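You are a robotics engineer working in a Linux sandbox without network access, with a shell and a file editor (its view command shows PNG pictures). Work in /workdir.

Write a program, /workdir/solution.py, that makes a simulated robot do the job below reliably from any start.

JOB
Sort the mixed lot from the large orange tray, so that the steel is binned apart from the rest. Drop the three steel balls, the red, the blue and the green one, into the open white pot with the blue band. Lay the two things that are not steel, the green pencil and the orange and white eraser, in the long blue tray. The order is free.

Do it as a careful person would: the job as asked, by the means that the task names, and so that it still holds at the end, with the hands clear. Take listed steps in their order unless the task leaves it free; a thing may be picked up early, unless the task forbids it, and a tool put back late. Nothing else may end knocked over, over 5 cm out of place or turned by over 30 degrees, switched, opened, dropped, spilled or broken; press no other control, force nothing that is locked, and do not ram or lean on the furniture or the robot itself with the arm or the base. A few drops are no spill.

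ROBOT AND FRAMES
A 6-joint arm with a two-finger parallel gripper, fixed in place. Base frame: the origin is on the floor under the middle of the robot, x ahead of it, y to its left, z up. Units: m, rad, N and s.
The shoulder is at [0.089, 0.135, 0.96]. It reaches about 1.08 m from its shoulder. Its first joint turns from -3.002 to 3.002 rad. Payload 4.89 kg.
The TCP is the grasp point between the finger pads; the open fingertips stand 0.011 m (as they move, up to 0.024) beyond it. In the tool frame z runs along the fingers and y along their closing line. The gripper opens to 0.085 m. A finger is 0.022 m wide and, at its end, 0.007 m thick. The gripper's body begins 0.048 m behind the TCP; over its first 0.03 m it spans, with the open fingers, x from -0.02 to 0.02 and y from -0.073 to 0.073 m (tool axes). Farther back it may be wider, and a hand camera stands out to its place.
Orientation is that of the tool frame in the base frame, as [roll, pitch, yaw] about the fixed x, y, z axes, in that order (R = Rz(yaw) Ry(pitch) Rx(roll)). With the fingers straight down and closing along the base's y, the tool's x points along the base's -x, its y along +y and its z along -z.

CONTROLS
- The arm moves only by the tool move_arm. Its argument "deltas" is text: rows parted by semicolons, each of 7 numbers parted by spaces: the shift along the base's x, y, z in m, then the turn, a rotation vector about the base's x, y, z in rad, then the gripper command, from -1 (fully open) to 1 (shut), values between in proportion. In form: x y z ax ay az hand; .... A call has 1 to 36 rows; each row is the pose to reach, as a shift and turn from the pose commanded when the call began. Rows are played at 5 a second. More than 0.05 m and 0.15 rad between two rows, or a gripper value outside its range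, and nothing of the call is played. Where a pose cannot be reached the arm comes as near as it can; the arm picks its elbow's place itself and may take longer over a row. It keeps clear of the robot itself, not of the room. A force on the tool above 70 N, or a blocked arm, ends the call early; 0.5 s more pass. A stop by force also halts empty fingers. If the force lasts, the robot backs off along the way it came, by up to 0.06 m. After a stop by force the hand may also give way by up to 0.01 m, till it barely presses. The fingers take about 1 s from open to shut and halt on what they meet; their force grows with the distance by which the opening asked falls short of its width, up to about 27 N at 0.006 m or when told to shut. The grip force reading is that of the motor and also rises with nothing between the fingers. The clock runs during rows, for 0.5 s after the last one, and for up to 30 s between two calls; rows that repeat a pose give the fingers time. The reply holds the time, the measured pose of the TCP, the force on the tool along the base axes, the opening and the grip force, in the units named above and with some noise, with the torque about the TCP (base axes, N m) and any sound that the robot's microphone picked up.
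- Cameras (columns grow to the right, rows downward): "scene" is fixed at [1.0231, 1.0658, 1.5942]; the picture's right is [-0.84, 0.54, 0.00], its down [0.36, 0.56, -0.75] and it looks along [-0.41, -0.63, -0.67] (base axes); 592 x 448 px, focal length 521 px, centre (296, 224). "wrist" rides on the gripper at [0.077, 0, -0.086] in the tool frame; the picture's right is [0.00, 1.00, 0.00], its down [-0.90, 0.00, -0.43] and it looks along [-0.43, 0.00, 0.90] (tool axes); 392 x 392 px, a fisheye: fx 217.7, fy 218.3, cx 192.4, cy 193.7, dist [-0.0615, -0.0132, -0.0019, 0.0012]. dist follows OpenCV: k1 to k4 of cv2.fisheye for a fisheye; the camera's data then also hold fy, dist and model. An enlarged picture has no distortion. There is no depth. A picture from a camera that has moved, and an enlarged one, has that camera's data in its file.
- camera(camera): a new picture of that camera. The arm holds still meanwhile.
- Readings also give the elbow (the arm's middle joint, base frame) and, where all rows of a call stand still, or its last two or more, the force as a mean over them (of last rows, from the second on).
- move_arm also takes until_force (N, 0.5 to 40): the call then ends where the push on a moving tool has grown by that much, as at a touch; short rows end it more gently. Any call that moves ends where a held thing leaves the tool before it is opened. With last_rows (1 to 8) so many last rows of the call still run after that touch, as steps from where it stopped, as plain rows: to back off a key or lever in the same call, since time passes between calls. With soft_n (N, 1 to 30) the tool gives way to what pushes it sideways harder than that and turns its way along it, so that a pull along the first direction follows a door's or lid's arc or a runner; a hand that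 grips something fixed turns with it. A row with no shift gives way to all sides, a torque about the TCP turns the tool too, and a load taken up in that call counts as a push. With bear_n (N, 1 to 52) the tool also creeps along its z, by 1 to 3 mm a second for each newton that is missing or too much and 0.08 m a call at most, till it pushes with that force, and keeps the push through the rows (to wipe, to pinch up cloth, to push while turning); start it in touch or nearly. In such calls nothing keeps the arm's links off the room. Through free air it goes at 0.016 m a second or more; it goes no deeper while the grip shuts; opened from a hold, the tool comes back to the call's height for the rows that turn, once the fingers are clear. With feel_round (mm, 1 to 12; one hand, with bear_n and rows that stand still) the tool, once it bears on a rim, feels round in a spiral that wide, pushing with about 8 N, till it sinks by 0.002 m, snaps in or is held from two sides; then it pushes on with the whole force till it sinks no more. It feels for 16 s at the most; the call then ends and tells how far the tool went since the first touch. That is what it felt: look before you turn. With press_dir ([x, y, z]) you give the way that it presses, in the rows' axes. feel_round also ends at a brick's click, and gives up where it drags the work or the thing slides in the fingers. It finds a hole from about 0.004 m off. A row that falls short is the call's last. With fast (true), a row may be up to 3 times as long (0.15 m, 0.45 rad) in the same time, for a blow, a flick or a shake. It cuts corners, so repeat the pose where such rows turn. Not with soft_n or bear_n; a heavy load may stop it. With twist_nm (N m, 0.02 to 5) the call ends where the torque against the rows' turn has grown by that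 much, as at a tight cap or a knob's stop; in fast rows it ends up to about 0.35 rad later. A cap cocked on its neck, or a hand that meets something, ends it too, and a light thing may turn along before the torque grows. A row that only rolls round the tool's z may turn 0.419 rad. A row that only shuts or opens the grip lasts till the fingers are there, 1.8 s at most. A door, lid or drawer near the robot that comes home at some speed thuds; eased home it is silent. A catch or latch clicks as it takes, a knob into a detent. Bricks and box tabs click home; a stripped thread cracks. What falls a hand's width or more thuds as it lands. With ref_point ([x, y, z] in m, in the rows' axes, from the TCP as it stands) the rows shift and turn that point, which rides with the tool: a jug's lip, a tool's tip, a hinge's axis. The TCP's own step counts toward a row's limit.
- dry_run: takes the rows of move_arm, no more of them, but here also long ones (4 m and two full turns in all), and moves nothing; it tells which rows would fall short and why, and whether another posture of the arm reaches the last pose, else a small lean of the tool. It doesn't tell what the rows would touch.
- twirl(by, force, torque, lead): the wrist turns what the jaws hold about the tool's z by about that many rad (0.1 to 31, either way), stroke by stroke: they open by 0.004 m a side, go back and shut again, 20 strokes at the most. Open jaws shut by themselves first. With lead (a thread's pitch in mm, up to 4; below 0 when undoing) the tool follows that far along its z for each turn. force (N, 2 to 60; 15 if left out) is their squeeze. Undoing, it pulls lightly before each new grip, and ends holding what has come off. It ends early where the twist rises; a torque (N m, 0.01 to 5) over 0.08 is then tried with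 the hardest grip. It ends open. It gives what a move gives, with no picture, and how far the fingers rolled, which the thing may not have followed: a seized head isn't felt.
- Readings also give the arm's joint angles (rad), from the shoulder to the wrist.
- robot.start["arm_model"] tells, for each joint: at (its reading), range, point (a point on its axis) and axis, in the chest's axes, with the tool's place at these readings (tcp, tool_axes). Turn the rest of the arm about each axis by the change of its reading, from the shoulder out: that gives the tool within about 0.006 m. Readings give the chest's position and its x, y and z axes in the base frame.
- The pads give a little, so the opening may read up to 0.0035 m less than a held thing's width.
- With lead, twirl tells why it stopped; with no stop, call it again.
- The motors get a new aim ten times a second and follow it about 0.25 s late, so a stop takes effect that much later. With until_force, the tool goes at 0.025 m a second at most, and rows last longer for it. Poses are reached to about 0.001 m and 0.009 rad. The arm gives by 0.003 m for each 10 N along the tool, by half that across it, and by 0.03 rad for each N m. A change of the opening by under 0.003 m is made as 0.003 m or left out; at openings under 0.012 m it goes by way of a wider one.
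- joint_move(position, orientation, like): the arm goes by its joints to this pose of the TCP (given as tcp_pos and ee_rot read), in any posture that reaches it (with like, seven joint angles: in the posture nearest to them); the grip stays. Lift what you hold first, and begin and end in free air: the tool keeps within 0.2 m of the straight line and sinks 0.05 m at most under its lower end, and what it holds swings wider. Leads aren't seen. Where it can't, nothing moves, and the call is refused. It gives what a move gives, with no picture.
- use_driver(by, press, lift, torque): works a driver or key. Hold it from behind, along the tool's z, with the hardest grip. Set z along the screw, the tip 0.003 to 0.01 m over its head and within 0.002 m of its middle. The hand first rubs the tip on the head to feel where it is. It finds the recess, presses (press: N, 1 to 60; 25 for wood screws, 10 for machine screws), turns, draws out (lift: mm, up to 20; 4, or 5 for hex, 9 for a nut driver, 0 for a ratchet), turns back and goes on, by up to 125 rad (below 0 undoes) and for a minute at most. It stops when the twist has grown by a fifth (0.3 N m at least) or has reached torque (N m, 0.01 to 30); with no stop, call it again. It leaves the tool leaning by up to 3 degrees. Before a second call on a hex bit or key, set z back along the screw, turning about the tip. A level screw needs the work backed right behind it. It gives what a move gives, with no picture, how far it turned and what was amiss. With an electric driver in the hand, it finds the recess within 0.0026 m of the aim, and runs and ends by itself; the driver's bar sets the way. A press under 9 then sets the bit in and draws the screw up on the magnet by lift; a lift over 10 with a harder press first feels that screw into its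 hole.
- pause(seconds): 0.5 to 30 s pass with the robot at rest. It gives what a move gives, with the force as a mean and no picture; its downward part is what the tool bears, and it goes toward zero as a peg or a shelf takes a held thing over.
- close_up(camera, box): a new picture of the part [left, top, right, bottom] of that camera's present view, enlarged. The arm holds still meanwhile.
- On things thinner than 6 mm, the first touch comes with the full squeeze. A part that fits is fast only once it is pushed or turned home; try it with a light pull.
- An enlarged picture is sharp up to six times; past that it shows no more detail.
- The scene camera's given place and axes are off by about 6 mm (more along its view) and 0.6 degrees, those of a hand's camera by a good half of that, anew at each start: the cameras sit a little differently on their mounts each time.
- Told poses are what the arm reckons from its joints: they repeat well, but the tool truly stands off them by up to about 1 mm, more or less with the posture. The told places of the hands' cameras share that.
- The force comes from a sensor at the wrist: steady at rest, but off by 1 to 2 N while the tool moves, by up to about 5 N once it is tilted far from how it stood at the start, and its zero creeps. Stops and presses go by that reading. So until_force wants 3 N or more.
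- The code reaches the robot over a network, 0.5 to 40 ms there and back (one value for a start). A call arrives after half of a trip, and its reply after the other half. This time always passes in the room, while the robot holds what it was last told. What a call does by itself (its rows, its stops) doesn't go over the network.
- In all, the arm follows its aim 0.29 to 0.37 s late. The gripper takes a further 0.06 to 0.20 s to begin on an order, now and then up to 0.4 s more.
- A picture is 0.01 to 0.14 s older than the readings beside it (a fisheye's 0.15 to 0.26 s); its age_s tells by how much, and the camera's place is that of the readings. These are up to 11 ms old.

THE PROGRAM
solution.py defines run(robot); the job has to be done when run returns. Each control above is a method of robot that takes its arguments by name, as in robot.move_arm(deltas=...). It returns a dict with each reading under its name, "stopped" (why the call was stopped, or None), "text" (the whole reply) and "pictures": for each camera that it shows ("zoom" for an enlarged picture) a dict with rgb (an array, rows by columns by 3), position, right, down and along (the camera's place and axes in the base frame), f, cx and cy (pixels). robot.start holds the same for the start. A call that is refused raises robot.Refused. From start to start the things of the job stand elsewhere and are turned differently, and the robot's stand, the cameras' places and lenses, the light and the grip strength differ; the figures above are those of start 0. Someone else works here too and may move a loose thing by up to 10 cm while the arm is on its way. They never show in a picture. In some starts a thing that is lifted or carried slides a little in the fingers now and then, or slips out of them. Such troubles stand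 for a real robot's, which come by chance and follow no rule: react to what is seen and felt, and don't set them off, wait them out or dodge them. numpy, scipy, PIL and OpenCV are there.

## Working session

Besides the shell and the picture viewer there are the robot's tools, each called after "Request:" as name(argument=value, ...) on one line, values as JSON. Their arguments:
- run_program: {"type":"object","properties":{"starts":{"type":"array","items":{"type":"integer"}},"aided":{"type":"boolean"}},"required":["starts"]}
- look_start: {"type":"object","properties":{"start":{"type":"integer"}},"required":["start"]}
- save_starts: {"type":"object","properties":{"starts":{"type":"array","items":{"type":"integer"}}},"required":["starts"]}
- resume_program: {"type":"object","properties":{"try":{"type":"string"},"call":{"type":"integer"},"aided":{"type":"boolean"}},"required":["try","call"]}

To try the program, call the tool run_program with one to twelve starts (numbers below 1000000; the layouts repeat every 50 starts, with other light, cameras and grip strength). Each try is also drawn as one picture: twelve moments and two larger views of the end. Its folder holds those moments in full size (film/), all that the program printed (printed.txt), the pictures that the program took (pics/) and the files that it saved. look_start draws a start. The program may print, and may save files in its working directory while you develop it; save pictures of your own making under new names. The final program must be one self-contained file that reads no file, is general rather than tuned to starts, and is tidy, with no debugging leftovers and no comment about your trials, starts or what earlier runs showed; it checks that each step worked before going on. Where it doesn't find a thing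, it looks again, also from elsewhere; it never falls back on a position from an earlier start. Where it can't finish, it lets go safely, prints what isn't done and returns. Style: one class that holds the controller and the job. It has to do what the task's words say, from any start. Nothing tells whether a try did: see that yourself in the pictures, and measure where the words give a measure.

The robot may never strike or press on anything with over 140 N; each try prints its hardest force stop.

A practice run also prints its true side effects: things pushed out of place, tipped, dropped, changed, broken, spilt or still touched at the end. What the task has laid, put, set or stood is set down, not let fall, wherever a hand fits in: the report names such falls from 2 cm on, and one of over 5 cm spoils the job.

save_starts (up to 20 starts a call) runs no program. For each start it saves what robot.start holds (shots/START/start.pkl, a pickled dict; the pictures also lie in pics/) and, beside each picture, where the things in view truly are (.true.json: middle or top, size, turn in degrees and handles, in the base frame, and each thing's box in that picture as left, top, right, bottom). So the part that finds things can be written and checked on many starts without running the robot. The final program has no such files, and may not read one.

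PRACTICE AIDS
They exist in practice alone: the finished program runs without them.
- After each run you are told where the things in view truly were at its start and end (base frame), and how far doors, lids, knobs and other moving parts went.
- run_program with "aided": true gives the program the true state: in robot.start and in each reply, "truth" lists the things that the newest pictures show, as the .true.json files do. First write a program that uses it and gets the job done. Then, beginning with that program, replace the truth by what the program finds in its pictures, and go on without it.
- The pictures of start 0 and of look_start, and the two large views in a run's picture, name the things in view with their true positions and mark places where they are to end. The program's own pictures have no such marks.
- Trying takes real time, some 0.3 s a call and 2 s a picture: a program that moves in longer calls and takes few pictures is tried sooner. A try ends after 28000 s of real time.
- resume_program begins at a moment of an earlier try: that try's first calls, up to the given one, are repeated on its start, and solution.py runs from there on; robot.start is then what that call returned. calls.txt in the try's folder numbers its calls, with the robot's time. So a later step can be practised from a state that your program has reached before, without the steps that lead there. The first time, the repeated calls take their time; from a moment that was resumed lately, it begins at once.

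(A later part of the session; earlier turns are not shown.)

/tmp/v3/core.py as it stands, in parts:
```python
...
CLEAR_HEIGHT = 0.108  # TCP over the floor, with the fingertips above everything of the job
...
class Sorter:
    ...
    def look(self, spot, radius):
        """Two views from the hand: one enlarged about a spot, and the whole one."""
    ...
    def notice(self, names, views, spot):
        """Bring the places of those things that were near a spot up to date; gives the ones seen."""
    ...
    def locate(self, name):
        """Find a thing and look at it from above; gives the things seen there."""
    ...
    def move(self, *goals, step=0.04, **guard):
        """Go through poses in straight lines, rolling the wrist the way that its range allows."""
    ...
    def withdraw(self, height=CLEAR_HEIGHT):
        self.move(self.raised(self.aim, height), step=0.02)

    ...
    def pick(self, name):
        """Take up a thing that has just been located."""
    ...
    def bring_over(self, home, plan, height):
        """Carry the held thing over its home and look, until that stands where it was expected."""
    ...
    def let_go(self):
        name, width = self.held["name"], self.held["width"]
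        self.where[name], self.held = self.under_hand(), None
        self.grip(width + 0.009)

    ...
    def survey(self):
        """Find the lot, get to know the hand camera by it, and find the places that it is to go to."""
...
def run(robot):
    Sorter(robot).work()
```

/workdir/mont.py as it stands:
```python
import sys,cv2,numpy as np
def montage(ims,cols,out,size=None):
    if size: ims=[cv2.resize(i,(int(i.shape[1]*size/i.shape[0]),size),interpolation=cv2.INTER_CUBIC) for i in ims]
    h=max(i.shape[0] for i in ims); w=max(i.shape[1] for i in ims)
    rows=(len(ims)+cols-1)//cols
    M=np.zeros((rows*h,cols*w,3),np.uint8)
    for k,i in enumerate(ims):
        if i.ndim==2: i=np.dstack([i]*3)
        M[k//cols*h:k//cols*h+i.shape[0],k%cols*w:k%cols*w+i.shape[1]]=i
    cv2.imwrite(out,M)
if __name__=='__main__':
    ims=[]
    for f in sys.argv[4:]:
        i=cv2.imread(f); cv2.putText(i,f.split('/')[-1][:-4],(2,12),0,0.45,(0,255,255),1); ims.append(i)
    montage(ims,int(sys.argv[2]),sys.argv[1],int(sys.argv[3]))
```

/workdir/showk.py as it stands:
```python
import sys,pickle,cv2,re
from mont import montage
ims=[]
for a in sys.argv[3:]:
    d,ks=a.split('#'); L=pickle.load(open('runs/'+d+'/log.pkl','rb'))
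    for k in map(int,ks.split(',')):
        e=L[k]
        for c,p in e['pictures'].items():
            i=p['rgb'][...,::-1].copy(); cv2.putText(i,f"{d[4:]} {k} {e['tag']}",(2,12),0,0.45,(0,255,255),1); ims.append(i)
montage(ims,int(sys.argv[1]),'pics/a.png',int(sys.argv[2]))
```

View /workdir/runs/021_start1/film.png

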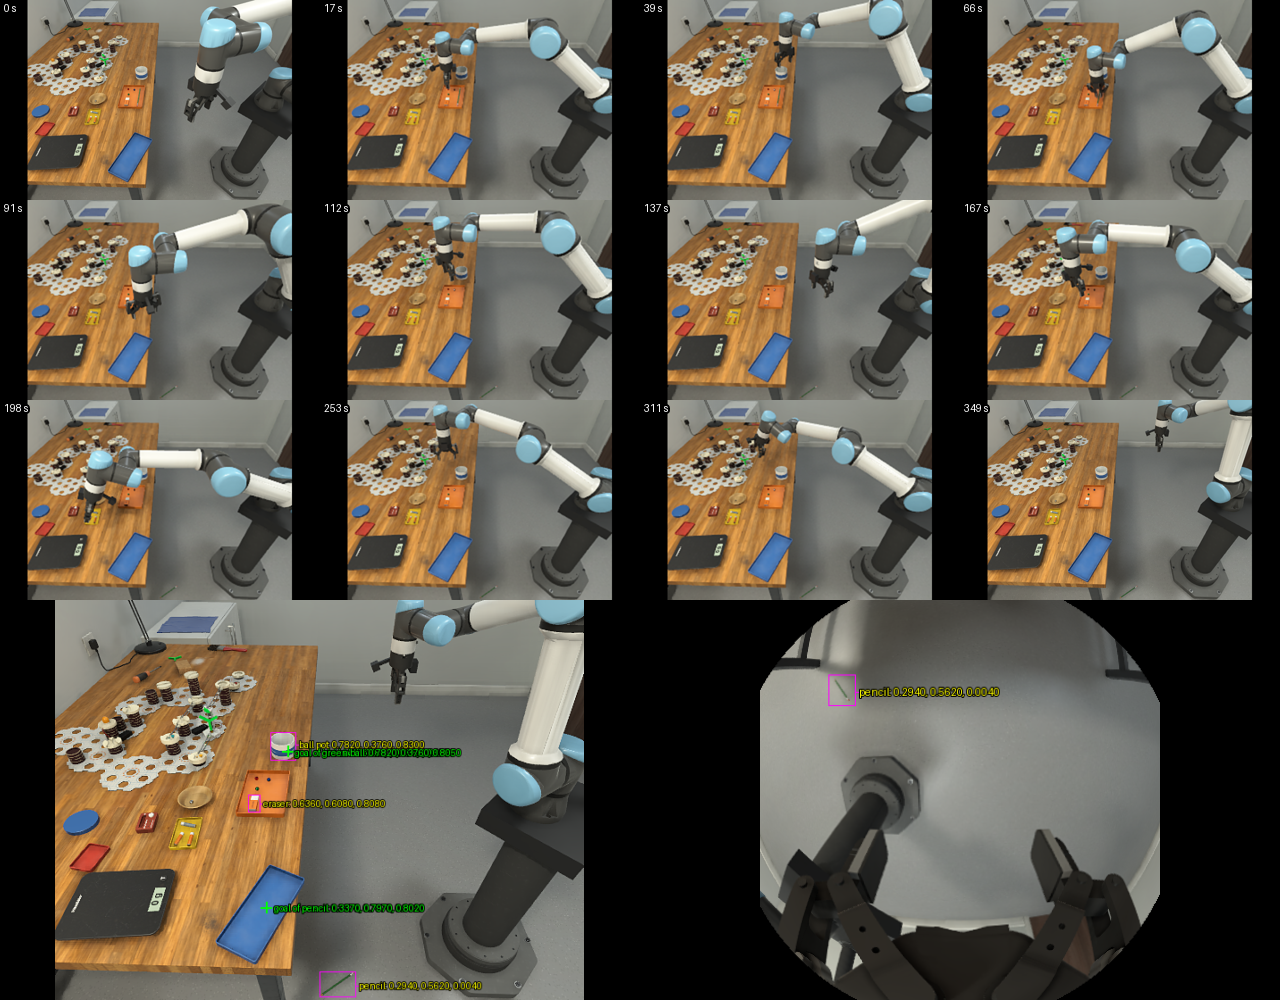

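```bash
cd /workdir; cat core.py devwrap.py > solution.py; awk 'length>120' core.py; df -h . | tail -1; du -sh runs
```

```text
/dev/vda        252G  5.7G   76G   7% /
3.8G	runs
```

Request:
run_program(starts=[20,3,5,10,2,179,204,209,214,221], aided=true)

```text
start 20: the program ran to its end; ended at 312 s after 206 calls; force stops 0; side effects: none; picture: runs/022_start20/film.png
truly, at the start (base frame, m): red ball middle [0.725, 0.534, 0.808], turned -45.0 degrees; ball pot middle [0.77, 0.336, 0.83], turned -98.0 degrees; blue ball middle [0.693, 0.509, 0.808], turned -45.0 degrees; green ball middle [0.682, 0.562, 0.808], turned -45.0 degrees; eraser middle [0.636, 0.608, 0.808], turned -45.0 degrees; blue rail tray top [0.387, 0.848, 0.802], turned -72.0 degrees; pencil middle [0.626, 0.527, 0.806], turned -45.0 degrees
truly, at the end (base frame, m): ball pot middle [0.77, 0.336, 0.83], turned -98.0 degrees; blue ball middle [0.766, 0.307, 0.808], turned -51.0 degrees; green ball middle [0.771, 0.328, 0.808], turned 106.0 degrees; eraser middle [0.403, 0.851, 0.808], turned -71.0 degrees; blue rail tray top [0.387, 0.848, 0.802], turned -72.0 degrees; pencil middle [0.368, 0.841, 0.806], turned -72.0 degrees; blue rail tray middle [0.387, 0.848, 0.807], turned -72.0 degrees; bench scale tare button middle [0.56, 0.924, 0.819], slid to -0.0 (shut 0.0, open 0.002); orange battery middle [0.639, 0.813, 0.807], turned -41.0 degrees; bench scale middle [0.573, 1.025, 0.809], turned -40.0 degrees; orange battery middle [0.661, 0.835, 0.807], turned -53.0 degrees; yellow battery tray middle [0.668, 0.81, 0.805], turned -39.0 degrees; grey battery middle [0.69, 0.792, 0.807], turned 33.0 degrees; orange block tray middle [0.654, 0.555,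 0.808], turned -45.0 degrees; silver ball middle [0.764, 0.741, 0.811], turned -45.0 degrees; battery tester middle [0.776, 0.871, 0.808], turned -37.0 degrees
truly, parts that move: test key slides from 0 (shut) to 3 (open) mm: -0 at the start, -0 to -0 on the way, -0 at the end; yellow release key slides from 0 (shut) to 5 (open) mm: -0 at the start, -0 to -0 on the way, -0 at the end; green lever turns from 0 (shut) to 360 (open) degrees: -0 at the start, -0 to -0 on the way, -0 at the end; bench scale tare button slides from 0 (shut) to 2 (open) mm: -0 at the start, -0 to -0 on the way, -0 at the end
pencil: stopped in row 11: the held thing left the tool; the commanded pose is now the measured one
Everything is sorted.
END 311.8 cpu 44

start 3: the program ran to its end; ended at 268 s after 182 calls; force stops 0; side effects: none; picture: runs/022_start3/film.png
truly, at the start (base frame, m): red ball middle [0.725, 0.605, 0.808], turned -45.0 degrees; ball pot middle [0.945, 0.51, 0.83], turned 41.0 degrees; blue ball middle [0.693, 0.58, 0.808], turned -45.0 degrees; green ball middle [0.682, 0.633, 0.808], turned -45.0 degrees; eraser middle [0.636, 0.679, 0.808], turned -45.0 degrees; blue rail tray top [0.35, 0.885, 0.802], turned -11.0 degrees; pencil middle [0.626, 0.598, 0.806], turned -45.0 degrees
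truly, at the end (base frame, m): ball pot middle [0.945, 0.51, 0.83], turned 41.0 degrees; blue ball middle [0.945, 0.479, 0.808], turned 70.0 degrees; green ball middle [0.967, 0.485, 0.808], turned 78.0 degrees; eraser middle [0.352, 0.901, 0.808], turned -11.0 degrees; blue rail tray top [0.35, 0.885, 0.802], turned -11.0 degrees; pencil middle [0.347, 0.864, 0.806], turned -11.0 degrees; blue rail tray middle [0.35, 0.885, 0.807], turned -11.0 degrees; bench scale tare button middle [0.56, 0.995, 0.819], slid to -0.0 (shut 0.0, open 0.002); orange battery middle [0.639, 0.884, 0.807], turned -41.0 degrees; orange battery middle [0.661, 0.906, 0.807], turned -53.0 degrees; yellow battery tray middle [0.668, 0.88, 0.805], turned -39.0 degrees; bench scale middle [0.573, 1.096, 0.809], turned -40.0 degrees; grey battery middle [0.69, 0.863, 0.807], turned 33.0 degrees; orange block tray middle [0.654, 0.626, 0.808], turned -45.0 degrees
truly, parts that move: yellow release key slides from 0 (shut) to 5 (open) mm: -0 at the start, -0 to -0 on the way, -0 at the end; green lever turns from 0 (shut) to 360 (open) degrees: -0 at the start, -0 to -0 on the way, -0 at the end; bench scale tare button slides from 0 (shut) to 2 (open) mm: -0 at the start, -0 to -0 on the way, -0 at the end; test key slides from 0 (shut) to 3 (open) mm: -0 at the start, -0 to -0 on the way, -0 at the end
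Everything is sorted.
END 267.7 cpu 35

start 5: the program ran to its end; ended at 275 s after 189 calls; force stops 0; side effects: none; picture: runs/022_start5/film.png
truly, at the start (base frame, m): red ball middle [0.76, 0.569, 0.808], turned -45.0 degrees; ball pot middle [0.789, 0.441, 0.83], turned 162.0 degrees; blue ball middle [0.728, 0.544, 0.808], turned -45.0 degrees; green ball middle [0.718, 0.598, 0.808], turned -45.0 degrees; eraser middle [0.672, 0.643, 0.808], turned -45.0 degrees; blue rail tray top [0.461, 0.806, 0.802], turned 60.0 degrees; pencil middle [0.661, 0.562, 0.806], turned -45.0 degrees
truly, at the end (base frame, m): ball pot middle [0.79, 0.441, 0.83], turned 162.0 degrees; eraser middle [0.45, 0.813, 0.808], turned 60.0 degrees; blue rail tray top [0.461, 0.806, 0.802], turned 60.0 degrees; pencil middle [0.476, 0.795, 0.806], turned -120.0 degrees; blue rail tray middle [0.461, 0.806, 0.807], turned 60.0 degrees; bench scale tare button middle [0.595, 0.959, 0.819], slid to -0.0 (shut 0.0, open 0.002); orange battery middle [0.674, 0.848, 0.807], turned -41.0 degrees; orange battery middle [0.696, 0.87, 0.807], turned -53.0 degrees; yellow battery tray middle [0.704, 0.845, 0.805], turned -39.0 degrees; grey battery middle [0.725, 0.827, 0.807], turned 33.0 degrees; orange block tray middle [0.69, 0.591, 0.808], turned -45.0 degrees; bench scale middle [0.608, 1.061, 0.809], turned -40.0 degrees; silver ball middle [0.799, 0.776, 0.811], turned -45.0 degrees; wooden ball dish middle [0.803, 0.76, 0.811], turned -45.0 degrees
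truly, parts that move: bench scale tare button slides from 0 (shut) to 2 (open) mm: -0 at the start, -0 to -0 on the way, -0 at the end; yellow release key slides from 0 (shut) to 5 (open) mm: -0 at the start, -0 to -0 on the way, -0 at the end; green lever turns from 0 (shut) to 360 (open) degrees: -0 at the start, -0 to -0 on the way, -0 at the end; test key slides from 0 (shut) to 3 (open) mm: -0 at the start, -0 to -0 on the way, -0 at the end
Everything is sorted.
END 274.6 cpu 47

start 10: the program ran to its end; ended at 261 s after 182 calls; force stops 0; side effects: none; picture: runs/022_start10/film.png
truly, at the start (base frame, m): red ball middle [0.689, 0.499, 0.808], turned -45.0 degrees; ball pot middle [0.732, 0.34, 0.83], turned -20.0 degrees; blue ball middle [0.657, 0.474, 0.808], turned -45.0 degrees; green ball middle [0.647, 0.527, 0.808], turned -45.0 degrees; eraser middle [0.601, 0.573, 0.808], turned -45.0 degrees; blue rail tray top [0.337, 0.759, 0.802], turned -20.0 degrees; pencil middle [0.59, 0.492, 0.806], turned -45.0 degrees; orange block tray middle [0.619, 0.52, 0.808], turned -45.0 degrees
truly, at the end (base frame, m): ball pot middle [0.733, 0.34, 0.83], turned -20.0 degrees; eraser middle [0.342, 0.773, 0.808], turned -21.0 degrees; blue rail tray top [0.337, 0.759, 0.802], turned -20.0 degrees; pencil middle [0.331, 0.738, 0.806], turned -20.0 degrees; blue rail tray middle [0.337, 0.759, 0.807], turned -20.0 degrees; bench scale tare button middle [0.524, 0.889, 0.819], slid to -0.0 (shut 0.0, open 0.002); orange battery middle [0.603, 0.778, 0.807], turned -41.0 degrees; orange battery middle [0.625, 0.8, 0.807], turned -53.0 degrees; yellow battery tray middle [0.633, 0.775, 0.805], turned -39.0 degrees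; grey battery middle [0.654, 0.757, 0.807], turned 33.0 degrees; bench scale middle [0.537, 0.99, 0.809], turned -40.0 degrees; orange block tray middle [0.619, 0.52, 0.808], turned -45.0 degrees; silver ball middle [0.728, 0.706, 0.811], turned -45.0 degrees; wooden ball dish middle [0.732, 0.69, 0.811], turned -45.0 degrees
truly, parts that move: yellow release key slides from 0 (shut) to 5 (open) mm: -0 at the start, -0 to -0 on the way, -0 at the end; green lever turns from 0 (shut) to 360 (open) degrees: -0 at the start, -0 to -0 on the way, -0 at the end; bench scale tare button slides from 0 (shut) to 2 (open) mm: -0 at the start, -0 to -0 on the way, -0 at the end; test key slides from 0 (shut) to 3 (open) mm: -0 at the start, -0 to -0 on the way, -0 at the end
Everything is sorted.
END 260.8 cpu 40

start 2: the program ran to its end; ended at 261 s after 179 calls; force stops 0; side effects: none; picture: runs/022_start2/film.png
truly, at the start (base frame, m): ball pot middle [0.942, 0.351, 0.83], turned 41.0 degrees; eraser middle [0.672, 0.643, 0.808], turned -45.0 degrees; blue rail tray top [0.457, 0.783, 0.802], turned 166.0 degrees; pencil middle [0.661, 0.562, 0.806], turned -45.0 degrees
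truly, at the end (base frame, m): eraser middle [0.461, 0.796, 0.808], turned -14.0 degrees; blue rail tray top [0.458, 0.783, 0.802], turned 166.0 degrees; pencil middle [0.454, 0.762, 0.806], turned -14.0 degrees; blue rail tray middle [0.458, 0.783, 0.807], turned 166.0 degrees; bench scale tare button middle [0.595, 0.959, 0.819], slid to -0.0 (shut 0.0, open 0.002); orange battery middle [0.674, 0.848, 0.807], turned -41.0 degrees; orange battery middle [0.696, 0.87, 0.807], turned -53.0 degrees; yellow battery tray middle [0.704, 0.845, 0.805], turned -39.0 degrees; grey battery middle [0.725, 0.827, 0.807], turned 33.0 degrees; orange block tray middle [0.69, 0.591, 0.808], turned -45.0 degrees; bench scale middle [0.608, 1.061, 0.809], turned -40.0 degrees; wooden ball dish middle [0.803, 0.76, 0.811], turned -45.0 degrees; battery tester middle [0.811, 0.907, 0.808], turned -37.0 degrees
truly, parts that move: yellow release key slides from 0 (shut) to 5 (open) mm: -0 at the start, -0 to -0 on the way, -0 at the end; green lever turns from 0 (shut) to 360 (open) degrees: -0 at the start, -0 to -0 on the way, -0 at the end; bench scale tare button slides from 0 (shut) to 2 (open) mm: -0 at the start, -0 to -0 on the way, -0 at the end; test key slides from 0 (shut) to 3 (open) mm: -0 at the start, -0 to -0 on the way, -0 at the end; lift switch slides from 0 (shut) to 5 (open) mm: 0 at the start, 0 to 0 on the way, 0 at the end
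Everything is sorted.
END 261.0 cpu 32

start 179: the program ran to its end; ended at 275 s after 182 calls; force stops 0; side effects: none; picture: runs/022_start179/film.png
truly, at the start (base frame, m): red ball middle [0.795, 0.534, 0.808], turned -45.0 degrees; ball pot middle [0.94, 0.244, 0.83], turned -11.0 degrees; blue ball middle [0.763, 0.509, 0.808], turned -45.0 degrees; green ball middle [0.753, 0.562, 0.808], turned -45.0 degrees; eraser middle [0.707, 0.608, 0.808], turned -45.0 degrees; blue rail tray top [0.407, 0.795, 0.802], turned -32.0 degrees; pencil middle [0.696, 0.527, 0.806], turned -45.0 degrees
truly, at the end (base frame, m): ball pot middle [0.94, 0.244, 0.83], turned -11.0 degrees; eraser middle [0.416, 0.81, 0.808], turned -32.0 degrees; blue rail tray top [0.407, 0.795, 0.802], turned -32.0 degrees; pencil middle [0.397, 0.777, 0.806], turned -33.0 degrees; blue rail tray middle [0.407, 0.795, 0.807], turned -32.0 degrees; bench scale tare button middle [0.63, 0.924, 0.819], slid to -0.0 (shut 0.0, open 0.002); orange battery middle [0.709, 0.813, 0.807], turned -41.0 degrees; yellow battery tray middle [0.739, 0.81, 0.805], turned -39.0 degrees; bench scale middle [0.643, 1.026, 0.809], turned -40.0 degrees; grey battery middle [0.76, 0.792, 0.807], turned 33.0 degrees; orange block tray middle [0.725, 0.556, 0.808], turned -45.0 degrees
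truly, parts that move: yellow release key slides from 0 (shut) to 5 (open) mm: -0 at the start, -0 to -0 on the way, -0 at the end; green lever turns from 0 (shut) to 360 (open) degrees: -0 at the start, -0 to -0 on the way, -0 at the end; lift switch slides from 0 (shut) to 5 (open) mm: 0 at the start, 0 to 0 on the way, 0 at the end; bench scale tare button slides from 0 (shut) to 2 (open) mm: -0 at the start, -0 to -0 on the way, -0 at the end; test key slides from 0 (shut) to 3 (open) mm: -0 at the start, -0 to -0 on the way, -0 at the end
Everything is sorted.
END 274.7 cpu 37

start 204: the program ran to its end; ended at 256 s after 179 calls; force stops 0; side effects: none; picture: runs/022_start204/film.png
truly, at the start (base frame, m): red ball middle [0.76, 0.569, 0.808], turned -45.0 degrees; ball pot middle [0.894, 0.479, 0.83], turned -104.0 degrees; blue ball middle [0.728, 0.544, 0.808], turned -45.0 degrees; green ball middle [0.718, 0.598, 0.808], turned -45.0 degrees; eraser middle [0.672, 0.643, 0.808], turned -45.0 degrees; blue rail tray top [0.495, 0.813, 0.802], turned -5.0 degrees; pencil middle [0.661, 0.562, 0.806], turned -45.0 degrees
truly, at the end (base frame, m): red ball middle [0.887, 0.501, 0.808], turned 1.0 degrees; ball pot middle [0.895, 0.478, 0.83], turned -104.0 degrees; green ball middle [0.889, 0.487, 0.808], turned 78.0 degrees; eraser middle [0.496, 0.829, 0.808], turned -6.0 degrees; blue rail tray top [0.495, 0.813, 0.802], turned -5.0 degrees; pencil middle [0.495, 0.792, 0.806], turned -5.0 degrees; blue rail tray middle [0.495, 0.813, 0.807], turned -5.0 degrees; bench scale tare button middle [0.595, 0.959, 0.819], slid to -0.0 (shut 0.0, open 0.002); orange battery middle [0.674, 0.848, 0.807], turned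 -41.0 degrees; orange battery middle [0.696, 0.87, 0.807], turned -53.0 degrees; yellow battery tray middle [0.704, 0.845, 0.805], turned -39.0 degrees; grey battery middle [0.725, 0.827, 0.807], turned 33.0 degrees; orange block tray middle [0.689, 0.59, 0.808], turned -45.0 degrees; bench scale middle [0.608, 1.061, 0.809], turned -40.0 degrees; silver ball middle [0.799, 0.776, 0.811], turned -45.0 degrees; wooden ball dish middle [0.803, 0.76, 0.811], turned -45.0 degrees
truly, parts that move: yellow release key slides from 0 (shut) to 5 (open) mm: -0 at the start, -0 to -0 on the way, -0 at the end; green lever turns from 0 (shut) to 360 (open) degrees: -0 at the start, -0 to -0 on the way, -0 at the end; bench scale tare button slides from 0 (shut) to 2 (open) mm: -0 at the start, -0 to -0 on the way, -0 at the end
Everything is sorted.
END 256.4 cpu 31

start 209: the program ran to its end; ended at 268 s after 185 calls; force stops 0; side effects: none; picture: runs/022_start209/film.png
truly, at the start (base frame, m): ball pot middle [0.846, 0.27, 0.83], turned 108.0 degrees; eraser middle [0.636, 0.608, 0.808], turned -45.0 degrees; blue rail tray top [0.425, 0.747, 0.802], turned -35.0 degrees; pencil middle [0.626, 0.527, 0.806], turned -45.0 degrees
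truly, at the end (base frame, m): ball pot middle [0.846, 0.27, 0.83], turned 108.0 degrees; eraser middle [0.434, 0.76, 0.808], turned -34.0 degrees; blue rail tray top [0.425, 0.748, 0.802], turned -35.0 degrees; pencil middle [0.415, 0.729, 0.806], turned -35.0 degrees; blue rail tray middle [0.425, 0.748, 0.807], turned -35.0 degrees; bench scale tare button middle [0.56, 0.924, 0.819], slid to -0.0 (shut 0.0, open 0.002); orange battery middle [0.639, 0.813, 0.807], turned -41.0 degrees; orange battery middle [0.661, 0.835, 0.807], turned -53.0 degrees; yellow battery tray middle [0.668, 0.81, 0.805], turned -39.0 degrees; grey battery middle [0.69, 0.792, 0.807], turned 33.0 degrees; orange block tray middle [0.654, 0.555, 0.808], turned -45.0 degrees; bench scale middle [0.573, 1.025, 0.809], turned -40.0 degrees; wooden ball dish middle [0.767, 0.725, 0.811], turned -45.0 degrees; battery tester middle [0.776, 0.871, 0.808], turned -37.0 degrees
truly, parts that move: yellow release key slides from 0 (shut) to 5 (open) mm: -0 at the start, -0 to -0 on the way, -0 at the end; green lever turns from 0 (shut) to 360 (open) degrees: -0 at the start, -0 to -0 on the way, -0 at the end; bench scale tare button slides from 0 (shut) to 2 (open) mm: -0 at the start, -0 to -0 on the way, -0 at the end; lift switch slides from 0 (shut) to 5 (open) mm: 0 at the start, 0 to 0 on the way, 0 at the end; test key slides from 0 (shut) to 3 (open) mm: -0 at the start, -0 to -0 on the way, -0 at the end
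Everything is sorted.
END 268.3 cpu 32

start 214: the program ran to its end; ended at 319 s after 209 calls; force stops 0; side effects: none; picture: runs/022_start214/film.png
truly, at the start (base frame, m): red ball middle [0.725, 0.534, 0.808], turned -45.0 degrees; ball pot middle [0.897, 0.402, 0.83], turned 119.0 degrees; blue ball middle [0.693, 0.509, 0.808], turned -45.0 degrees; green ball middle [0.682, 0.562, 0.808], turned -45.0 degrees; eraser middle [0.636, 0.608, 0.808], turned -45.0 degrees; blue rail tray top [0.4, 0.798, 0.802], turned 38.0 degrees; pencil middle [0.626, 0.527, 0.806], turned -45.0 degrees
truly, at the end (base frame, m): red ball middle [0.882, 0.407, 0.808], turned -29.0 degrees; ball pot middle [0.897, 0.401, 0.83], turned 119.0 degrees; blue ball middle [0.907, 0.397, 0.808], turned -24.0 degrees; green ball middle [0.918, 0.424, 0.808], turned -167.0 degrees; eraser middle [0.391, 0.81, 0.808], turned 38.0 degrees; blue rail tray top [0.401, 0.798, 0.802], turned 39.0 degrees; pencil middle [0.413, 0.781, 0.806], turned 39.0 degrees; blue rail tray middle [0.401, 0.798, 0.807], turned 39.0 degrees; bench scale tare button middle [0.56, 0.924, 0.819], slid to -0.0 (shut 0.0, open 0.002); orange battery middle [0.639, 0.813, 0.807], turned -41.0 degrees; orange battery middle [0.661, 0.835, 0.807], turned -53.0 degrees; yellow battery tray middle [0.668, 0.81, 0.805], turned -39.0 degrees; grey battery middle [0.69, 0.792, 0.807], turned 33.0 degrees; bench scale middle [0.573, 1.025, 0.809], turned -40.0 degrees; orange block tray middle [0.654, 0.555, 0.808], turned -45.0 degrees; silver ball middle [0.764, 0.741, 0.811], turned -45.0 degrees
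truly, parts that move: yellow release key slides from 0 (shut) to 5 (open) mm: -0 at the start, -0 to -0 on the way, -0 at the end; green lever turns from 0 (shut) to 360 (open) degrees: -0 at the start, -0 to -0 on the way, -0 at the end; bench scale tare button slides from 0 (shut) to 2 (open) mm: -0 at the start, -0 to -0 on the way, -0 at the end; test key slides from 0 (shut) to 3 (open) mm: -0 at the start, -0 to -0 on the way, -0 at the end
pencil: stopped in row 9: the held thing left the tool; the commanded pose is now the measured one
Everything is sorted.
END 318.7 cpu 40

start 221: the program ran to its end; ended at 290 s after 206 calls; force stops 0; side effects: none; picture: runs/022_start221/film.png
truly, at the start (base frame, m): red ball middle [0.76, 0.569, 0.808], turned -45.0 degrees; ball pot middle [0.887, 0.364, 0.83], turned 145.0 degrees; blue ball middle [0.728, 0.544, 0.808], turned -45.0 degrees; green ball middle [0.718, 0.598, 0.808], turned -45.0 degrees; eraser middle [0.672, 0.643, 0.808], turned -45.0 degrees; blue rail tray top [0.482, 0.712, 0.802], turned 138.0 degrees; pencil middle [0.661, 0.562, 0.806], turned -45.0 degrees; blue rail tray middle [0.482, 0.712, 0.807], turned 138.0 degrees; orange block tray middle [0.689, 0.59, 0.808], turned -45.0 degrees
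truly, at the end (base frame, m): ball pot middle [0.887, 0.364, 0.83], turned 145.0 degrees; blue ball middle [0.895, 0.395, 0.808], turned 30.0 degrees; eraser middle [0.493, 0.723, 0.808], turned -42.0 degrees; blue rail tray top [0.482, 0.712, 0.802], turned 138.0 degrees; pencil middle [0.469, 0.696, 0.806], turned -42.0 degrees; blue rail tray middle [0.482, 0.712, 0.807], turned 138.0 degrees; orange block tray middle [0.69, 0.591, 0.808], turned -45.0 degrees; orange battery middle [0.674, 0.848, 0.807], turned -41.0 degrees; yellow battery tray middle [0.704, 0.845, 0.805], turned -39.0 degrees; orange battery middle [0.696, 0.87, 0.807], turned -53.0 degrees; bench scale tare button middle [0.595, 0.959, 0.819], slid to -0.0 (shut 0.0, open 0.002); grey battery middle [0.725, 0.827, 0.807], turned 33.0 degrees; silver ball middle [0.799, 0.776, 0.811], turned -45.0 degrees; wooden ball dish middle [0.803, 0.76, 0.811], turned -45.0 degrees; bench scale middle [0.608, 1.061, 0.809], turned -40.0 degrees; test key middle [0.821, 0.888, 0.818], slid to -0.0 (shut 0.0, open 0.003)
truly, parts that move: yellow release key slides from 0 (shut) to 5 (open) mm: -0 at the start, -0 to -0 on the way, -0 at the end; green lever turns from 0 (shut) to 360 (open) degrees: -0 at the start, -0 to -0 on the way, -0 at the end; bench scale tare button slides from 0 (shut) to 2 (open) mm: -0 at the start, -0 to -0 on the way, -0 at the end; test key slides from 0 (shut) to 3 (open) mm: -0 at the start, -0 to -0 on the way, -0 at the end
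eraser: the fingers missed it
Everything is sorted.
END 289.8 cpu 44
```

```bash
cd /workdir; python3 summ.py 'runs/022*' | cut -c1-220; grep -B8 -A12 "fingers missed" runs/022_start221/dev.txt | cut -c1-170;  grep -A25 "left the tool" runs/022_start214/dev.txt | grep -v "ball\|eraser" | cut -c1-170
```

```text
== runs/022_start10 ['CAL [  0.4   0.9  -0.6   2.    2.2   1.8 802.2] n 18 rms 0.41 max 1.24'] ['Everything is sorted.', 'END 260.8 cpu 40']
== runs/022_start179 ['CAL [  2.9  -0.6  -6.4   7.6  -5.1  -3.4 802.8] n 18 rms 0.42 max 1.10'] ['Everything is sorted.', 'END 274.7 cpu 37']
== runs/022_start2 ['CAL [  0.1   4.8  -0.5   2.8  -1.5  -4.9 802.6] n 18 rms 0.43 max 1.60'] ['Everything is sorted.', 'END 261.0 cpu 32']
== runs/022_start20 ['CAL [  2.8  -4.2  -1.7   0.4   4.3   0.5 802.5] n 18 rms 0.51 max 1.40'] ['Everything is sorted.', 'END 311.8 cpu 44']
      [77.3] STOP stopped in row 11: the held thing left the tool; the commanded pose is now the measured one [0.515, 0.6613, 0.8661] 0.0 d in row 11: the held thing left the tool; the commande
   pencil: stopped in row 11: the held thing left the tool; the commanded pose is now the measured one
== runs/022_start204 ['CAL [ -2.3   0.2  -7.8   3.7  -1.2   3.4 802.7] n 18 rms 0.54 max 1.67'] ['Everything is sorted.', 'END 256.4 cpu 31']
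== runs/022_start209 ['CAL [ -2.5   4.   -0.1   6.6  -2.6  -2.4 801.4] n 18 rms 0.64 max 1.93'] ['Everything is sorted.', 'END 268.3 cpu 32']
== runs/022_start214 ['CAL [  1.1   1.4  -6.8   4.   -3.6   1.7 803.1] n 18 rms 0.60 max 2.01'] ['Everything is sorted.', 'END 318.7 cpu 40']
      [68.7] STOP stopped in row 9: the held thing left the tool; the commanded pose is now the measured one [0.5395, 0.6328, 0.8659] 0.0  stopped in row 9: the held thing left the tool; the co
   pencil: stopped in row 9: the held thing left the tool; the commanded pose is now the measured one
== runs/022_start221 ['CAL [ -2.8  -0.1   5.7   2.    2.2  -4.9 802.2] n 18 rms 0.37 max 1.26'] ['Everything is sorted.', 'END 289.8 cpu 44']
      [203.4] TRUE eraser [ 0.672  0.644 -0.785  0.808] -> [0.625 0.598 0.808] -47.0 tilt 0
   eraser: the fingers missed it
== runs/022_start3 ['CAL [  2.5  -1.5   3.1  -4.1  -2.6  -2.1 803.3] n 18 rms 0.39 max 0.86'] ['Everything is sorted.', 'END 267.7 cpu 35']
== runs/022_start5 ['CAL [  2.6   0.9  -0.8   4.1   0.8  -2.1 804.1] n 18 rms 0.36 max 0.88'] ['Everything is sorted.', 'END 274.6 cpu 47']
      [178.2] TRUE eraser [ 0.672  0.644 -0.785  0.808] -> [0.647 0.58  0.808] -45.0 tilt 0
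calibrate ball         n=120 score min 0.90 (022_start204#13) med 0.94 err med [0. 0. 0.] max [0. 0. 0.] (022_start10#7)
calibrate blue ball    n= 60 score min 0.83 (022_start209#15) med 0.92 err med [0. 0. 0.] max [0. 0. 0.] (022_start10#7)
drop      pot          n= 30 score min 0.82 (022_start209#55) med 0.88 err med [0.6 0.5 0. ] max [1.4 1.2 0. ] (022_start214#51)
lay       blue tray    n= 21 score min 0.83 (022_start5#69) med 0.89 err med [0.4 0.3 0.2] max [2.8 1.1 0.9] (022_start214#35)
lay       pencil       n= 11 score min 0.84 (022_start5#69) med 0.94 err med [1.3 0.4 0.2] max [2.3 1.  1. ] (022_start3#65)
locate    ball         n=168 score min 0.86 (022_start10#57) med 0.91 err med [0.5 0.5 0. ] max [1.9 2.  0. ] (022_start5#45)
locate    blue ball    n= 89 score min 0.69 (022_start5#23) med 0.89 err med [0.5 0.4 0. ] max [1.7 1.7 0. ] (022_start209#77)
locate    blue tray    n= 57 score min 0.78 (022_start221#67) med 0.88 err med [0.4 0.5 0.3] max [2.6 4.3 1.1] (022_start221#67)
locate    eraser       n= 85 score min 0.84 (022_start209#33) med 0.93 err med [0.6 0.5 0.2] max [2.5 2.1 1. ] (022_start209#33)
locate    orange tray  n= 79 score min 0.72 (022_start10#33) med 0.81 err med [0.8 0.6 0. ] max [4.  4.3 1.1] (022_start20#33)
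locate    pencil       n= 56 score min 0.82 (022_start20#33) med 0.92 err med [0.6 0.6 0.1] max [2.4 3.2 2.4] (022_start214#29)
locate    pot          n= 74 score min 0.74 (022_start10#41) med 0.88 err med [0.4 0.5 0. ] max [1.4 1.4 0. ] (022_start214#65)
pick      ball         n= 20 score min 0.95 (022_start10#51) med 0.96 err med [0.4 0.4 0. ] max [1.1 1.1 0. ] (022_start214#59)
pick      blue ball    n= 10 score min 0.89 (022_start221#43) med 0.91 err med [0.6 0.3 0. ] max [0.7 0.6 0. ] (022_start10#43)
pick      eraser       n= 11 score min 0.91 (022_start209#65) med 0.92 err med [0.6 0.5 0.6] max [1.6 1.4 1.1] (022_start221#71)
pick      pencil       n= 13 score min 0.82 (022_start20#35) med 0.93 err med [1.6 0.5 0.2] max [2.4 1.1 0.8] (022_start2#25)
survey    ball         n= 20 score min 0.90 (022_start10#3) med 0.94 err med [0. 0. 0.] max [0. 0. 0.] (022_start10#3)
survey    blue ball    n= 10 score min 0.80 (022_start209#3) med 0.90 err med [0. 0. 0.] max [0. 0. 0.] (022_start10#3)
survey    eraser       n= 10 score min 0.92 (022_start209#3) med 0.94 err med [0. 0. 0.] max [0. 0. 0.] (022_start10#3)
survey    pencil       n= 10 score min 0.90 (022_start214#3) med 0.91 err med [0. 0. 0.] max [0. 0. 0.] (022_start10#3)
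  [192.4] #59 locate_eraser_zoom: find orange tray ['0.85/0.64'] [0.69  0.591 2.356] err -0.3 0.3 0.0
  [192.4] #59 locate_eraser_zoom: find blue tray ['0.62/0.61', '0.87/0.73'] [0.485 0.712 2.428] err -2.0 -1.7 1.1
  [192.4] #61 PRINT True true tilt 0
GRASP eraser [[0.0, 0.0, 0.0], [0.0, 0.0, -1.0], 0.038, 0.022, 0.0] t 0.1
  [201.7] #63 pick_eraser_zoom: find eraser ['0.92/0.84'] [0.673 0.643 5.512] err 1.2 -0.4 0.8
   [203.4] TRUE eraser [ 0.672  0.644 -0.785  0.808] -> [0.625 0.598 0.808] -47.0 tilt 0
  [207.4] touch h=-0.9 z=0.8242 aimerr [-0.6 -0.  -0.1] xyerr [-0.5  0.3] F [-0.2, -0.6, 0.6] lean 0.00
  [210.6] shut 0.0 F [0.4, -0.3, 0.0]
eraser: the fingers missed it
  [221.8] #65 locate_eraser_zoom: find eraser ['0.96/0.82'] [0.625 0.599 5.463] err -1.2 0.5 -0.0
  [225.4] #67 locate_eraser_zoom: find eraser ['0.96/0.84'] [0.624 0.599 5.462] err -0.9 -0.1 -0.0
  [225.4] #67 locate_eraser_zoom: find orange tray ['0.84/0.55', '0.79/0.58'] [0.688 0.589 2.356] err -0.3 -2.7 0.0
  [225.4] #67 locate_eraser_zoom: find pencil ['0.96/0.77', '0.94/0.73'] [ 0.468  0.696 -0.731] err -0.6 -0.3 0.1
  [225.4] #67 locate_eraser_zoom: find blue tray ['0.80/0.66', '0.78/0.63'] [0.481 0.707 2.409] err -2.1 4.3 0.0
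  [225.4] #69 PRINT True true tilt 0
GRASP eraser [[0.0, 0.0, 0.0], [0.0, 0.0, -1.0], 0.026, 0.022, 3.1416] t 0.1
  [237.7] #71 pick_eraser_zoom: find eraser ['0.93/0.83'] [0.625 0.6   5.481] err -1.6 0.9 1.1
  [243.2] touch h=-0.7 z=0.8254 aimerr [-0.2 -0.5  0.3] xyerr [ 0.6 -0.2] F [0.1, -0.6, 0.7] lean 0.00
  [246.2] shut 0.022 F [0.6, -0.6, 0.3]
  [251.1] #73 lay_eraser_zoom: find blue tray ['0.90/0.82'] [0.482 0.712 2.409] err 0.5 -0.0 0.0
  [251.1] #73 lay_eraser_zoom: find pencil ['0.95/0.73'] [0.468 0.697 5.55 ] err -1.4 0.2 -0.0
   [68.7] STOP stopped in row 9: the held thing left the tool; the commanded pose is now the measured one [0.5395, 0.6328, 0.8659] 0.0  stopped in row 9: the held thing l
pencil: stopped in row 9: the held thing left the tool; the commanded pose is now the measured one
  [68.7] let go pencil w 0.0 at [0.54  0.633 0.866] lean 0.00 F [0.1, 0.1, -1.0]
  [80.0] #27 locate_pencil_zoom: find pencil ['0.93/0.68'] [0.58  0.585 5.82 ] err 0.8 2.5 -1.5
  [82.9] #29 locate_pencil_zoom: find pencil ['0.91/0.69'] [0.579 0.586 5.805] err -0.5 3.2 -2.4
  [82.9] #29 locate_pencil_zoom: find orange tray ['0.80', '0.76/0.57'] [0.655 0.553 2.356] err 2.1 -1.0 0.0
GRASP pencil [[0.0, 0.0, 0.0], [0.0, 0.0, -1.0], 0.0174, 0.0074, 3.1416] t 0.1
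  [92.9] #31 pick_pencil_zoom: find pencil ['0.89/0.70'] [0.58  0.582 5.842] err 2.4 -0.1 -0.2
GRASP pencil [[0.0, 0.0, 0.0], [0.0, 0.0, -1.0], 0.0234, 0.0074, 3.1416] t 0.1
  [98.9] #33 pick_pencil_zoom: find pencil ['0.91'] [0.58  0.583 5.835] err 1.8 0.6 -0.7
  [105.5] touch h=-0.7 z=0.8264 aimerr [ 0.2 -0.2 -0.2] xyerr [0.4 0.1] F [0.8, 0.7, 0.3] lean 0.00
  [108.9] shut 0.0073 F [0.4, 0.5, -0.2]
  [115.0] #35 lay_pencil_zoom: find blue tray ['0.89/0.75'] [0.402 0.799 0.678] err 2.8 -0.5 0.9
  [121.5] touch h=-1.8 z=0.8265 aimerr [-0.5 -0.1 -0.4] xyerr [-0.2  0. ] F [0.3, 1.1, -0.1] lean 0.00
  [122.8] let go pencil w 0.0073 at [0.415 0.784 0.828] lean 0.01 F [0.0, 0.6, -0.7]
  [129.9] #37 locate_pencil_zoom: find pencil ['0.93'] [ 0.414  0.783 -5.601] err 2.3 1.4 0.1
  [129.9] #37 locate_pencil_zoom: find blue tray ['0.86/0.62'] [0.401 0.798 0.672] err 0.3 0.1 -0.5
  [148.3] touch h=-1.0 z=0.8258 aimerr [0.5 0.3 0.3] xyerr [0.1 0.3] F [0.9, 0.4, 0.4] lean 0.00
```

```bash
cd /workdir; cat > pre6.py <<'E'


def prestep(S, spy):
    S.survey()
    S.locate('red ball'); S.pick('red ball')
    pose = S.bring_over('pot', S.plan_drop, CLEAR_HEIGHT)
    def drop(tag):
        e = S.where['pot']; S.cur = tag
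        print(tag, S.notice(['pot'], S.look(e, 0.07), e), np.round((S.where['pot'] - e)[:2] * 1000, 1)); S.where['pot'] = e
    S.move((pose[0] + 0.024 * -pose[1][:, 2], pose[1]), step=0.005, until_force=4); drop('rim')
    S.move(pose, step=0.005, until_force=4); drop('in')
    S.let_go(); S.withdraw()
E
cat core.py devwrap.py pre_common.py pre6.py > solution.py
```

```text
(no output)
```

Request:
run_program(starts=[209,128,3,60], aided=true)

```text
start 209: the program ran to its end; ended at 79 s after 60 calls; force stops 0; side effects: none; picture: runs/023_start209/film.png
truly, at the start (base frame, m): ball pot middle [0.846, 0.27, 0.83], turned 108.0 degrees; eraser middle [0.636, 0.608, 0.808], turned -45.0 degrees; blue rail tray top [0.425, 0.747, 0.802], turned -35.0 degrees; pencil middle [0.626, 0.527, 0.806], turned -45.0 degrees
truly, at the end (base frame, m): red ball middle [0.846, 0.271, 0.808], turned -53.0 degrees; ball pot middle [0.846, 0.27, 0.83], turned 108.0 degrees; blue ball middle [0.693, 0.509, 0.808], turned -45.0 degrees; green ball middle [0.682, 0.562, 0.808], turned -45.0 degrees; eraser middle [0.636, 0.608, 0.808], turned -45.0 degrees; blue rail tray top [0.425, 0.747, 0.802], turned -35.0 degrees; pencil middle [0.626, 0.527, 0.806], turned -45.0 degrees; green lever middle [1.061, 0.495, 0.858], turned to -0.0 degrees (shut 0.0, open 360.0); ball lift middle [1.061, 0.494, 0.856], turned -45.0 degrees; black wire middle [1.087, 0.459, 0.811]; red wire middle [1.091, 0.455, 0.814]; gold ball middle [1.061, 0.495, 0.814], turned -45.0 degrees; long rail middle [1.145, 0.41, 0.891], turned -45.0 degrees; medium rail middle [0.997, 0.559, 0.818], turned -45.0 degrees; orange block tray middle [0.654, 0.555, 0.808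], turned -45.0 degrees; lift switch middle [1.109, 0.493, 0.82], slid to 0.0 (shut 0.0, open 0.005)
truly, parts that move: yellow release key slides from 0 (shut) to 5 (open) mm: -0 at the start, -0 to -0 on the way, -0 at the end; green lever turns from 0 (shut) to 360 (open) degrees: -0 at the start, -0 to -0 on the way, -0 at the end; bench scale tare button slides from 0 (shut) to 2 (open) mm: -0 at the start, -0 to -0 on the way, -0 at the end; lift switch slides from 0 (shut) to 5 (open) mm: 0 at the start, 0 to 0 on the way, 0 at the end
rim {'pot'} [-0.2 -0.1]
in {'pot'} [-0.3 -0.2]
END 79.0 cpu 9

start 128: the program ran to its end; ended at 77 s after 57 calls; force stops 0; side effects: none; picture: runs/023_start128/film.png
truly, at the start (base frame, m): red ball middle [0.76, 0.569, 0.808], turned -45.0 degrees; ball pot middle [0.797, 0.357, 0.83], turned 38.0 degrees; blue ball middle [0.728, 0.544, 0.808], turned -45.0 degrees; green ball middle [0.718, 0.598, 0.808], turned -45.0 degrees; eraser middle [0.672, 0.643, 0.808], turned -45.0 degrees; blue rail tray top [0.485, 0.721, 0.802], turned 143.0 degrees; pencil middle [0.661, 0.562, 0.806], turned -45.0 degrees
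truly, at the end (base frame, m): red ball middle [0.796, 0.359, 0.808], turned -50.0 degrees; ball pot middle [0.797, 0.357, 0.83], turned 38.0 degrees; blue ball middle [0.728, 0.545, 0.808], turned -45.0 degrees; green ball middle [0.718, 0.598, 0.808], turned -45.0 degrees; eraser middle [0.672, 0.644, 0.808], turned -45.0 degrees; blue rail tray top [0.485, 0.721, 0.802], turned 143.0 degrees; pencil middle [0.661, 0.562, 0.806], turned -45.0 degrees; orange block tray middle [0.69, 0.591, 0.808], turned -45.0 degrees; medium rail middle [1.032, 0.594, 0.818], turned -45.0 degrees; start tile middle [0.969, 0.658, 0.825], turned -45.0 degrees; riser block middle [0.969, 0.658, 0.806], turned -105.0 degrees; peg board middle [1.029, 0.671, 0.801], turned -45.0 degrees; wooden ball dish middle [0.803, 0.76, 0.811], turned -45.0 degrees; peg board middle [1.156, 0.544, 0.801], turned -45.0 degrees; silver ball middle [0.799, 0.776, 0.811], turned -45.0 degrees
truly, parts that move: yellow release key slides from 0 (shut) to 5 (open) mm: -0 at the start, -0 to -0 on the way, -0 at the end; green lever turns from 0 (shut) to 360 (open) degrees: -0 at the start, -0 to -0 on the way, -0 at the end; bench scale tare button slides from 0 (shut) to 2 (open) mm: -0 at the start, -0 to -0 on the way, -0 at the end
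rim {'pot'} [0.4 0. ]
in {'pot'} [ 0.8 -0. ]
END 76.9 cpu 11

start 3: the program ran to its end; ended at 78 s after 57 calls; force stops 0; side effects: none; picture: runs/023_start3/film.png
truly, at the start (base frame, m): red ball middle [0.725, 0.605, 0.808], turned -45.0 degrees; ball pot middle [0.945, 0.51, 0.83], turned 41.0 degrees; blue ball middle [0.693, 0.58, 0.808], turned -45.0 degrees; green ball middle [0.682, 0.633, 0.808], turned -45.0 degrees; eraser middle [0.636, 0.679, 0.808], turned -45.0 degrees; blue rail tray top [0.35, 0.885, 0.802], turned -11.0 degrees; pencil middle [0.626, 0.598, 0.806], turned -45.0 degrees
truly, at the end (base frame, m): red ball middle [0.94, 0.514, 0.808], turned 61.0 degrees; ball pot middle [0.945, 0.51, 0.83], turned 41.0 degrees; blue ball middle [0.693, 0.58, 0.808], turned -45.0 degrees; green ball middle [0.682, 0.633, 0.808], turned -45.0 degrees; eraser middle [0.637, 0.679, 0.808], turned -45.0 degrees; blue rail tray top [0.35, 0.885, 0.802], turned -11.0 degrees; pencil middle [0.626, 0.598, 0.806], turned -45.0 degrees; green lever middle [1.061, 0.566, 0.858], turned to -0.0 degrees (shut 0.0, open 360.0); medium rail middle [0.997, 0.629, 0.818], turned -45.0 degrees; ball lift middle [1.061, 0.565, 0.856], turned -45.0 degrees; gold ball middle [1.061, 0.566, 0.814], turned -45.0 degrees; black wire middle [1.087, 0.529, 0.811]; red wire middle [1.091, 0.526, 0.814]; yellow release key middle [0.917, 0.689, 0.838], slid to -0.0 (shut 0.0, open 0.005); start tile middle [0.933, 0.693, 0.825], turned -45.0 degrees; riser block middle [0.933, 0.693, 0.806], turned -105.0 degrees
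truly, parts that move: yellow release key slides from 0 (shut) to 5 (open) mm: -0 at the start, -0 to -0 on the way, -0 at the end; green lever turns from 0 (shut) to 360 (open) degrees: -0 at the start, -0 to -0 on the way, -0 at the end; bench scale tare button slides from 0 (shut) to 2 (open) mm: -0 at the start, -0 to -0 on the way, -0 at the end
rim {'pot'} [-0.2 -0. ]
in {'pot'} [-0.   0.3]
END 78.1 cpu 10

start 60: the program ran to its end; ended at 75 s after 57 calls; force stops 0; side effects: none; picture: runs/023_start60/film.png
truly, at the start (base frame, m): red ball middle [0.689, 0.499, 0.808], turned -45.0 degrees; ball pot middle [0.733, 0.339, 0.83], turned -20.0 degrees; blue ball middle [0.658, 0.474, 0.808], turned -45.0 degrees; green ball middle [0.647, 0.527, 0.808], turned -45.0 degrees; eraser middle [0.601, 0.573, 0.808], turned -45.0 degrees; blue rail tray top [0.337, 0.759, 0.802], turned -20.0 degrees; pencil middle [0.59, 0.491, 0.806], turned -45.0 degrees
truly, at the end (base frame, m): red ball middle [0.732, 0.341, 0.808], turned -51.0 degrees; ball pot middle [0.733, 0.339, 0.83], turned -20.0 degrees; blue ball middle [0.658, 0.474, 0.808], turned -45.0 degrees; green ball middle [0.647, 0.527, 0.808], turned -45.0 degrees; eraser middle [0.601, 0.573, 0.808], turned -45.0 degrees; blue rail tray top [0.337, 0.759, 0.802], turned -20.0 degrees; pencil middle [0.59, 0.491, 0.806], turned -45.0 degrees; orange block tray middle [0.619, 0.52, 0.808], turned -45.0 degrees; yellow release key middle [0.882, 0.583, 0.838], slid to -0.0 (shut 0.0, open 0.005); medium rail middle [0.962, 0.523, 0.818], turned -45.0 degrees; start tile middle [0.898, 0.587, 0.825], turned -45.0 degrees; riser block middle [0.898, 0.587, 0.806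], turned -105.0 degrees; wooden ball dish middle [0.732, 0.689, 0.811], turned -45.0 degrees; peg board middle [0.958, 0.6, 0.801], turned -45.0 degrees; silver ball middle [0.728, 0.706, 0.811], turned -45.0 degrees; peg board middle [1.085, 0.473, 0.801], turned -45.0 degrees
truly, parts that move: yellow release key slides from 0 (shut) to 5 (open) mm: -0 at the start, -0 to -0 on the way, -0 at the end; green lever turns from 0 (shut) to 360 (open) degrees: -0 at the start, -0 to -0 on the way, -0 at the end; bench scale tare button slides from 0 (shut) to 2 (open) mm: -0 at the start, -0 to -0 on the way, -0 at the end
rim {'pot'} [-0.  -0.2]
in {'pot'} [ 0.3 -0.1]
END 75.3 cpu 9
```

```bash
cd /workdir; grep -hE "_(rim|in)_zoom" runs/023*/dev.txt | cut -c1-120; python3 - <<'E'
import pickle,glob,subprocess
a=[]
for d in sorted(glob.glob('/workdir/runs/023*')):
    n=len(pickle.load(open(d+'/log.pkl','rb'))); a.append(d.split('/')[-1]+f'#{n-1}')
subprocess.run(['python3','showk.py','4','392']+a)
E
```

```text
  [71.0] #29 drop_rim_zoom: find pot ['0.80/0.40', '0.80/0.47'] [0.796 0.358 0.099] err -0.8 0.6
  [73.1] #31 drop_in_zoom: find pot ['0.79/0.32', '0.77/0.46'] [ 0.797  0.358 -0.052] err -0.4 0.6
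  [73.0] #31 drop_rim_zoom: find pot ['0.83', '0.81'] [ 0.846  0.27  -0.16 ] err -0.2 -0.4
  [75.2] #33 drop_in_zoom: find pot ['0.79/0.34', '0.78/0.41'] [0.846 0.27  0.016] err -0.4 -0.4
  [72.3] #29 drop_rim_zoom: find pot ['0.92'] [ 0.945  0.51  -1.505] err -0.2 -0.1
  [74.3] #31 drop_in_zoom: find pot ['0.88', '0.88/0.57'] [ 0.945  0.51  -1.505] err -0.1 0.3
  [69.8] #29 drop_rim_zoom: find pot ['0.88/0.35', '0.84'] [ 0.732  0.34  -0.015] err -0.6 1.1
  [71.8] #31 drop_in_zoom: find pot ['0.81/0.33', '0.80/0.41'] [ 0.733  0.34  -0.186] err -0.3 1.2
```

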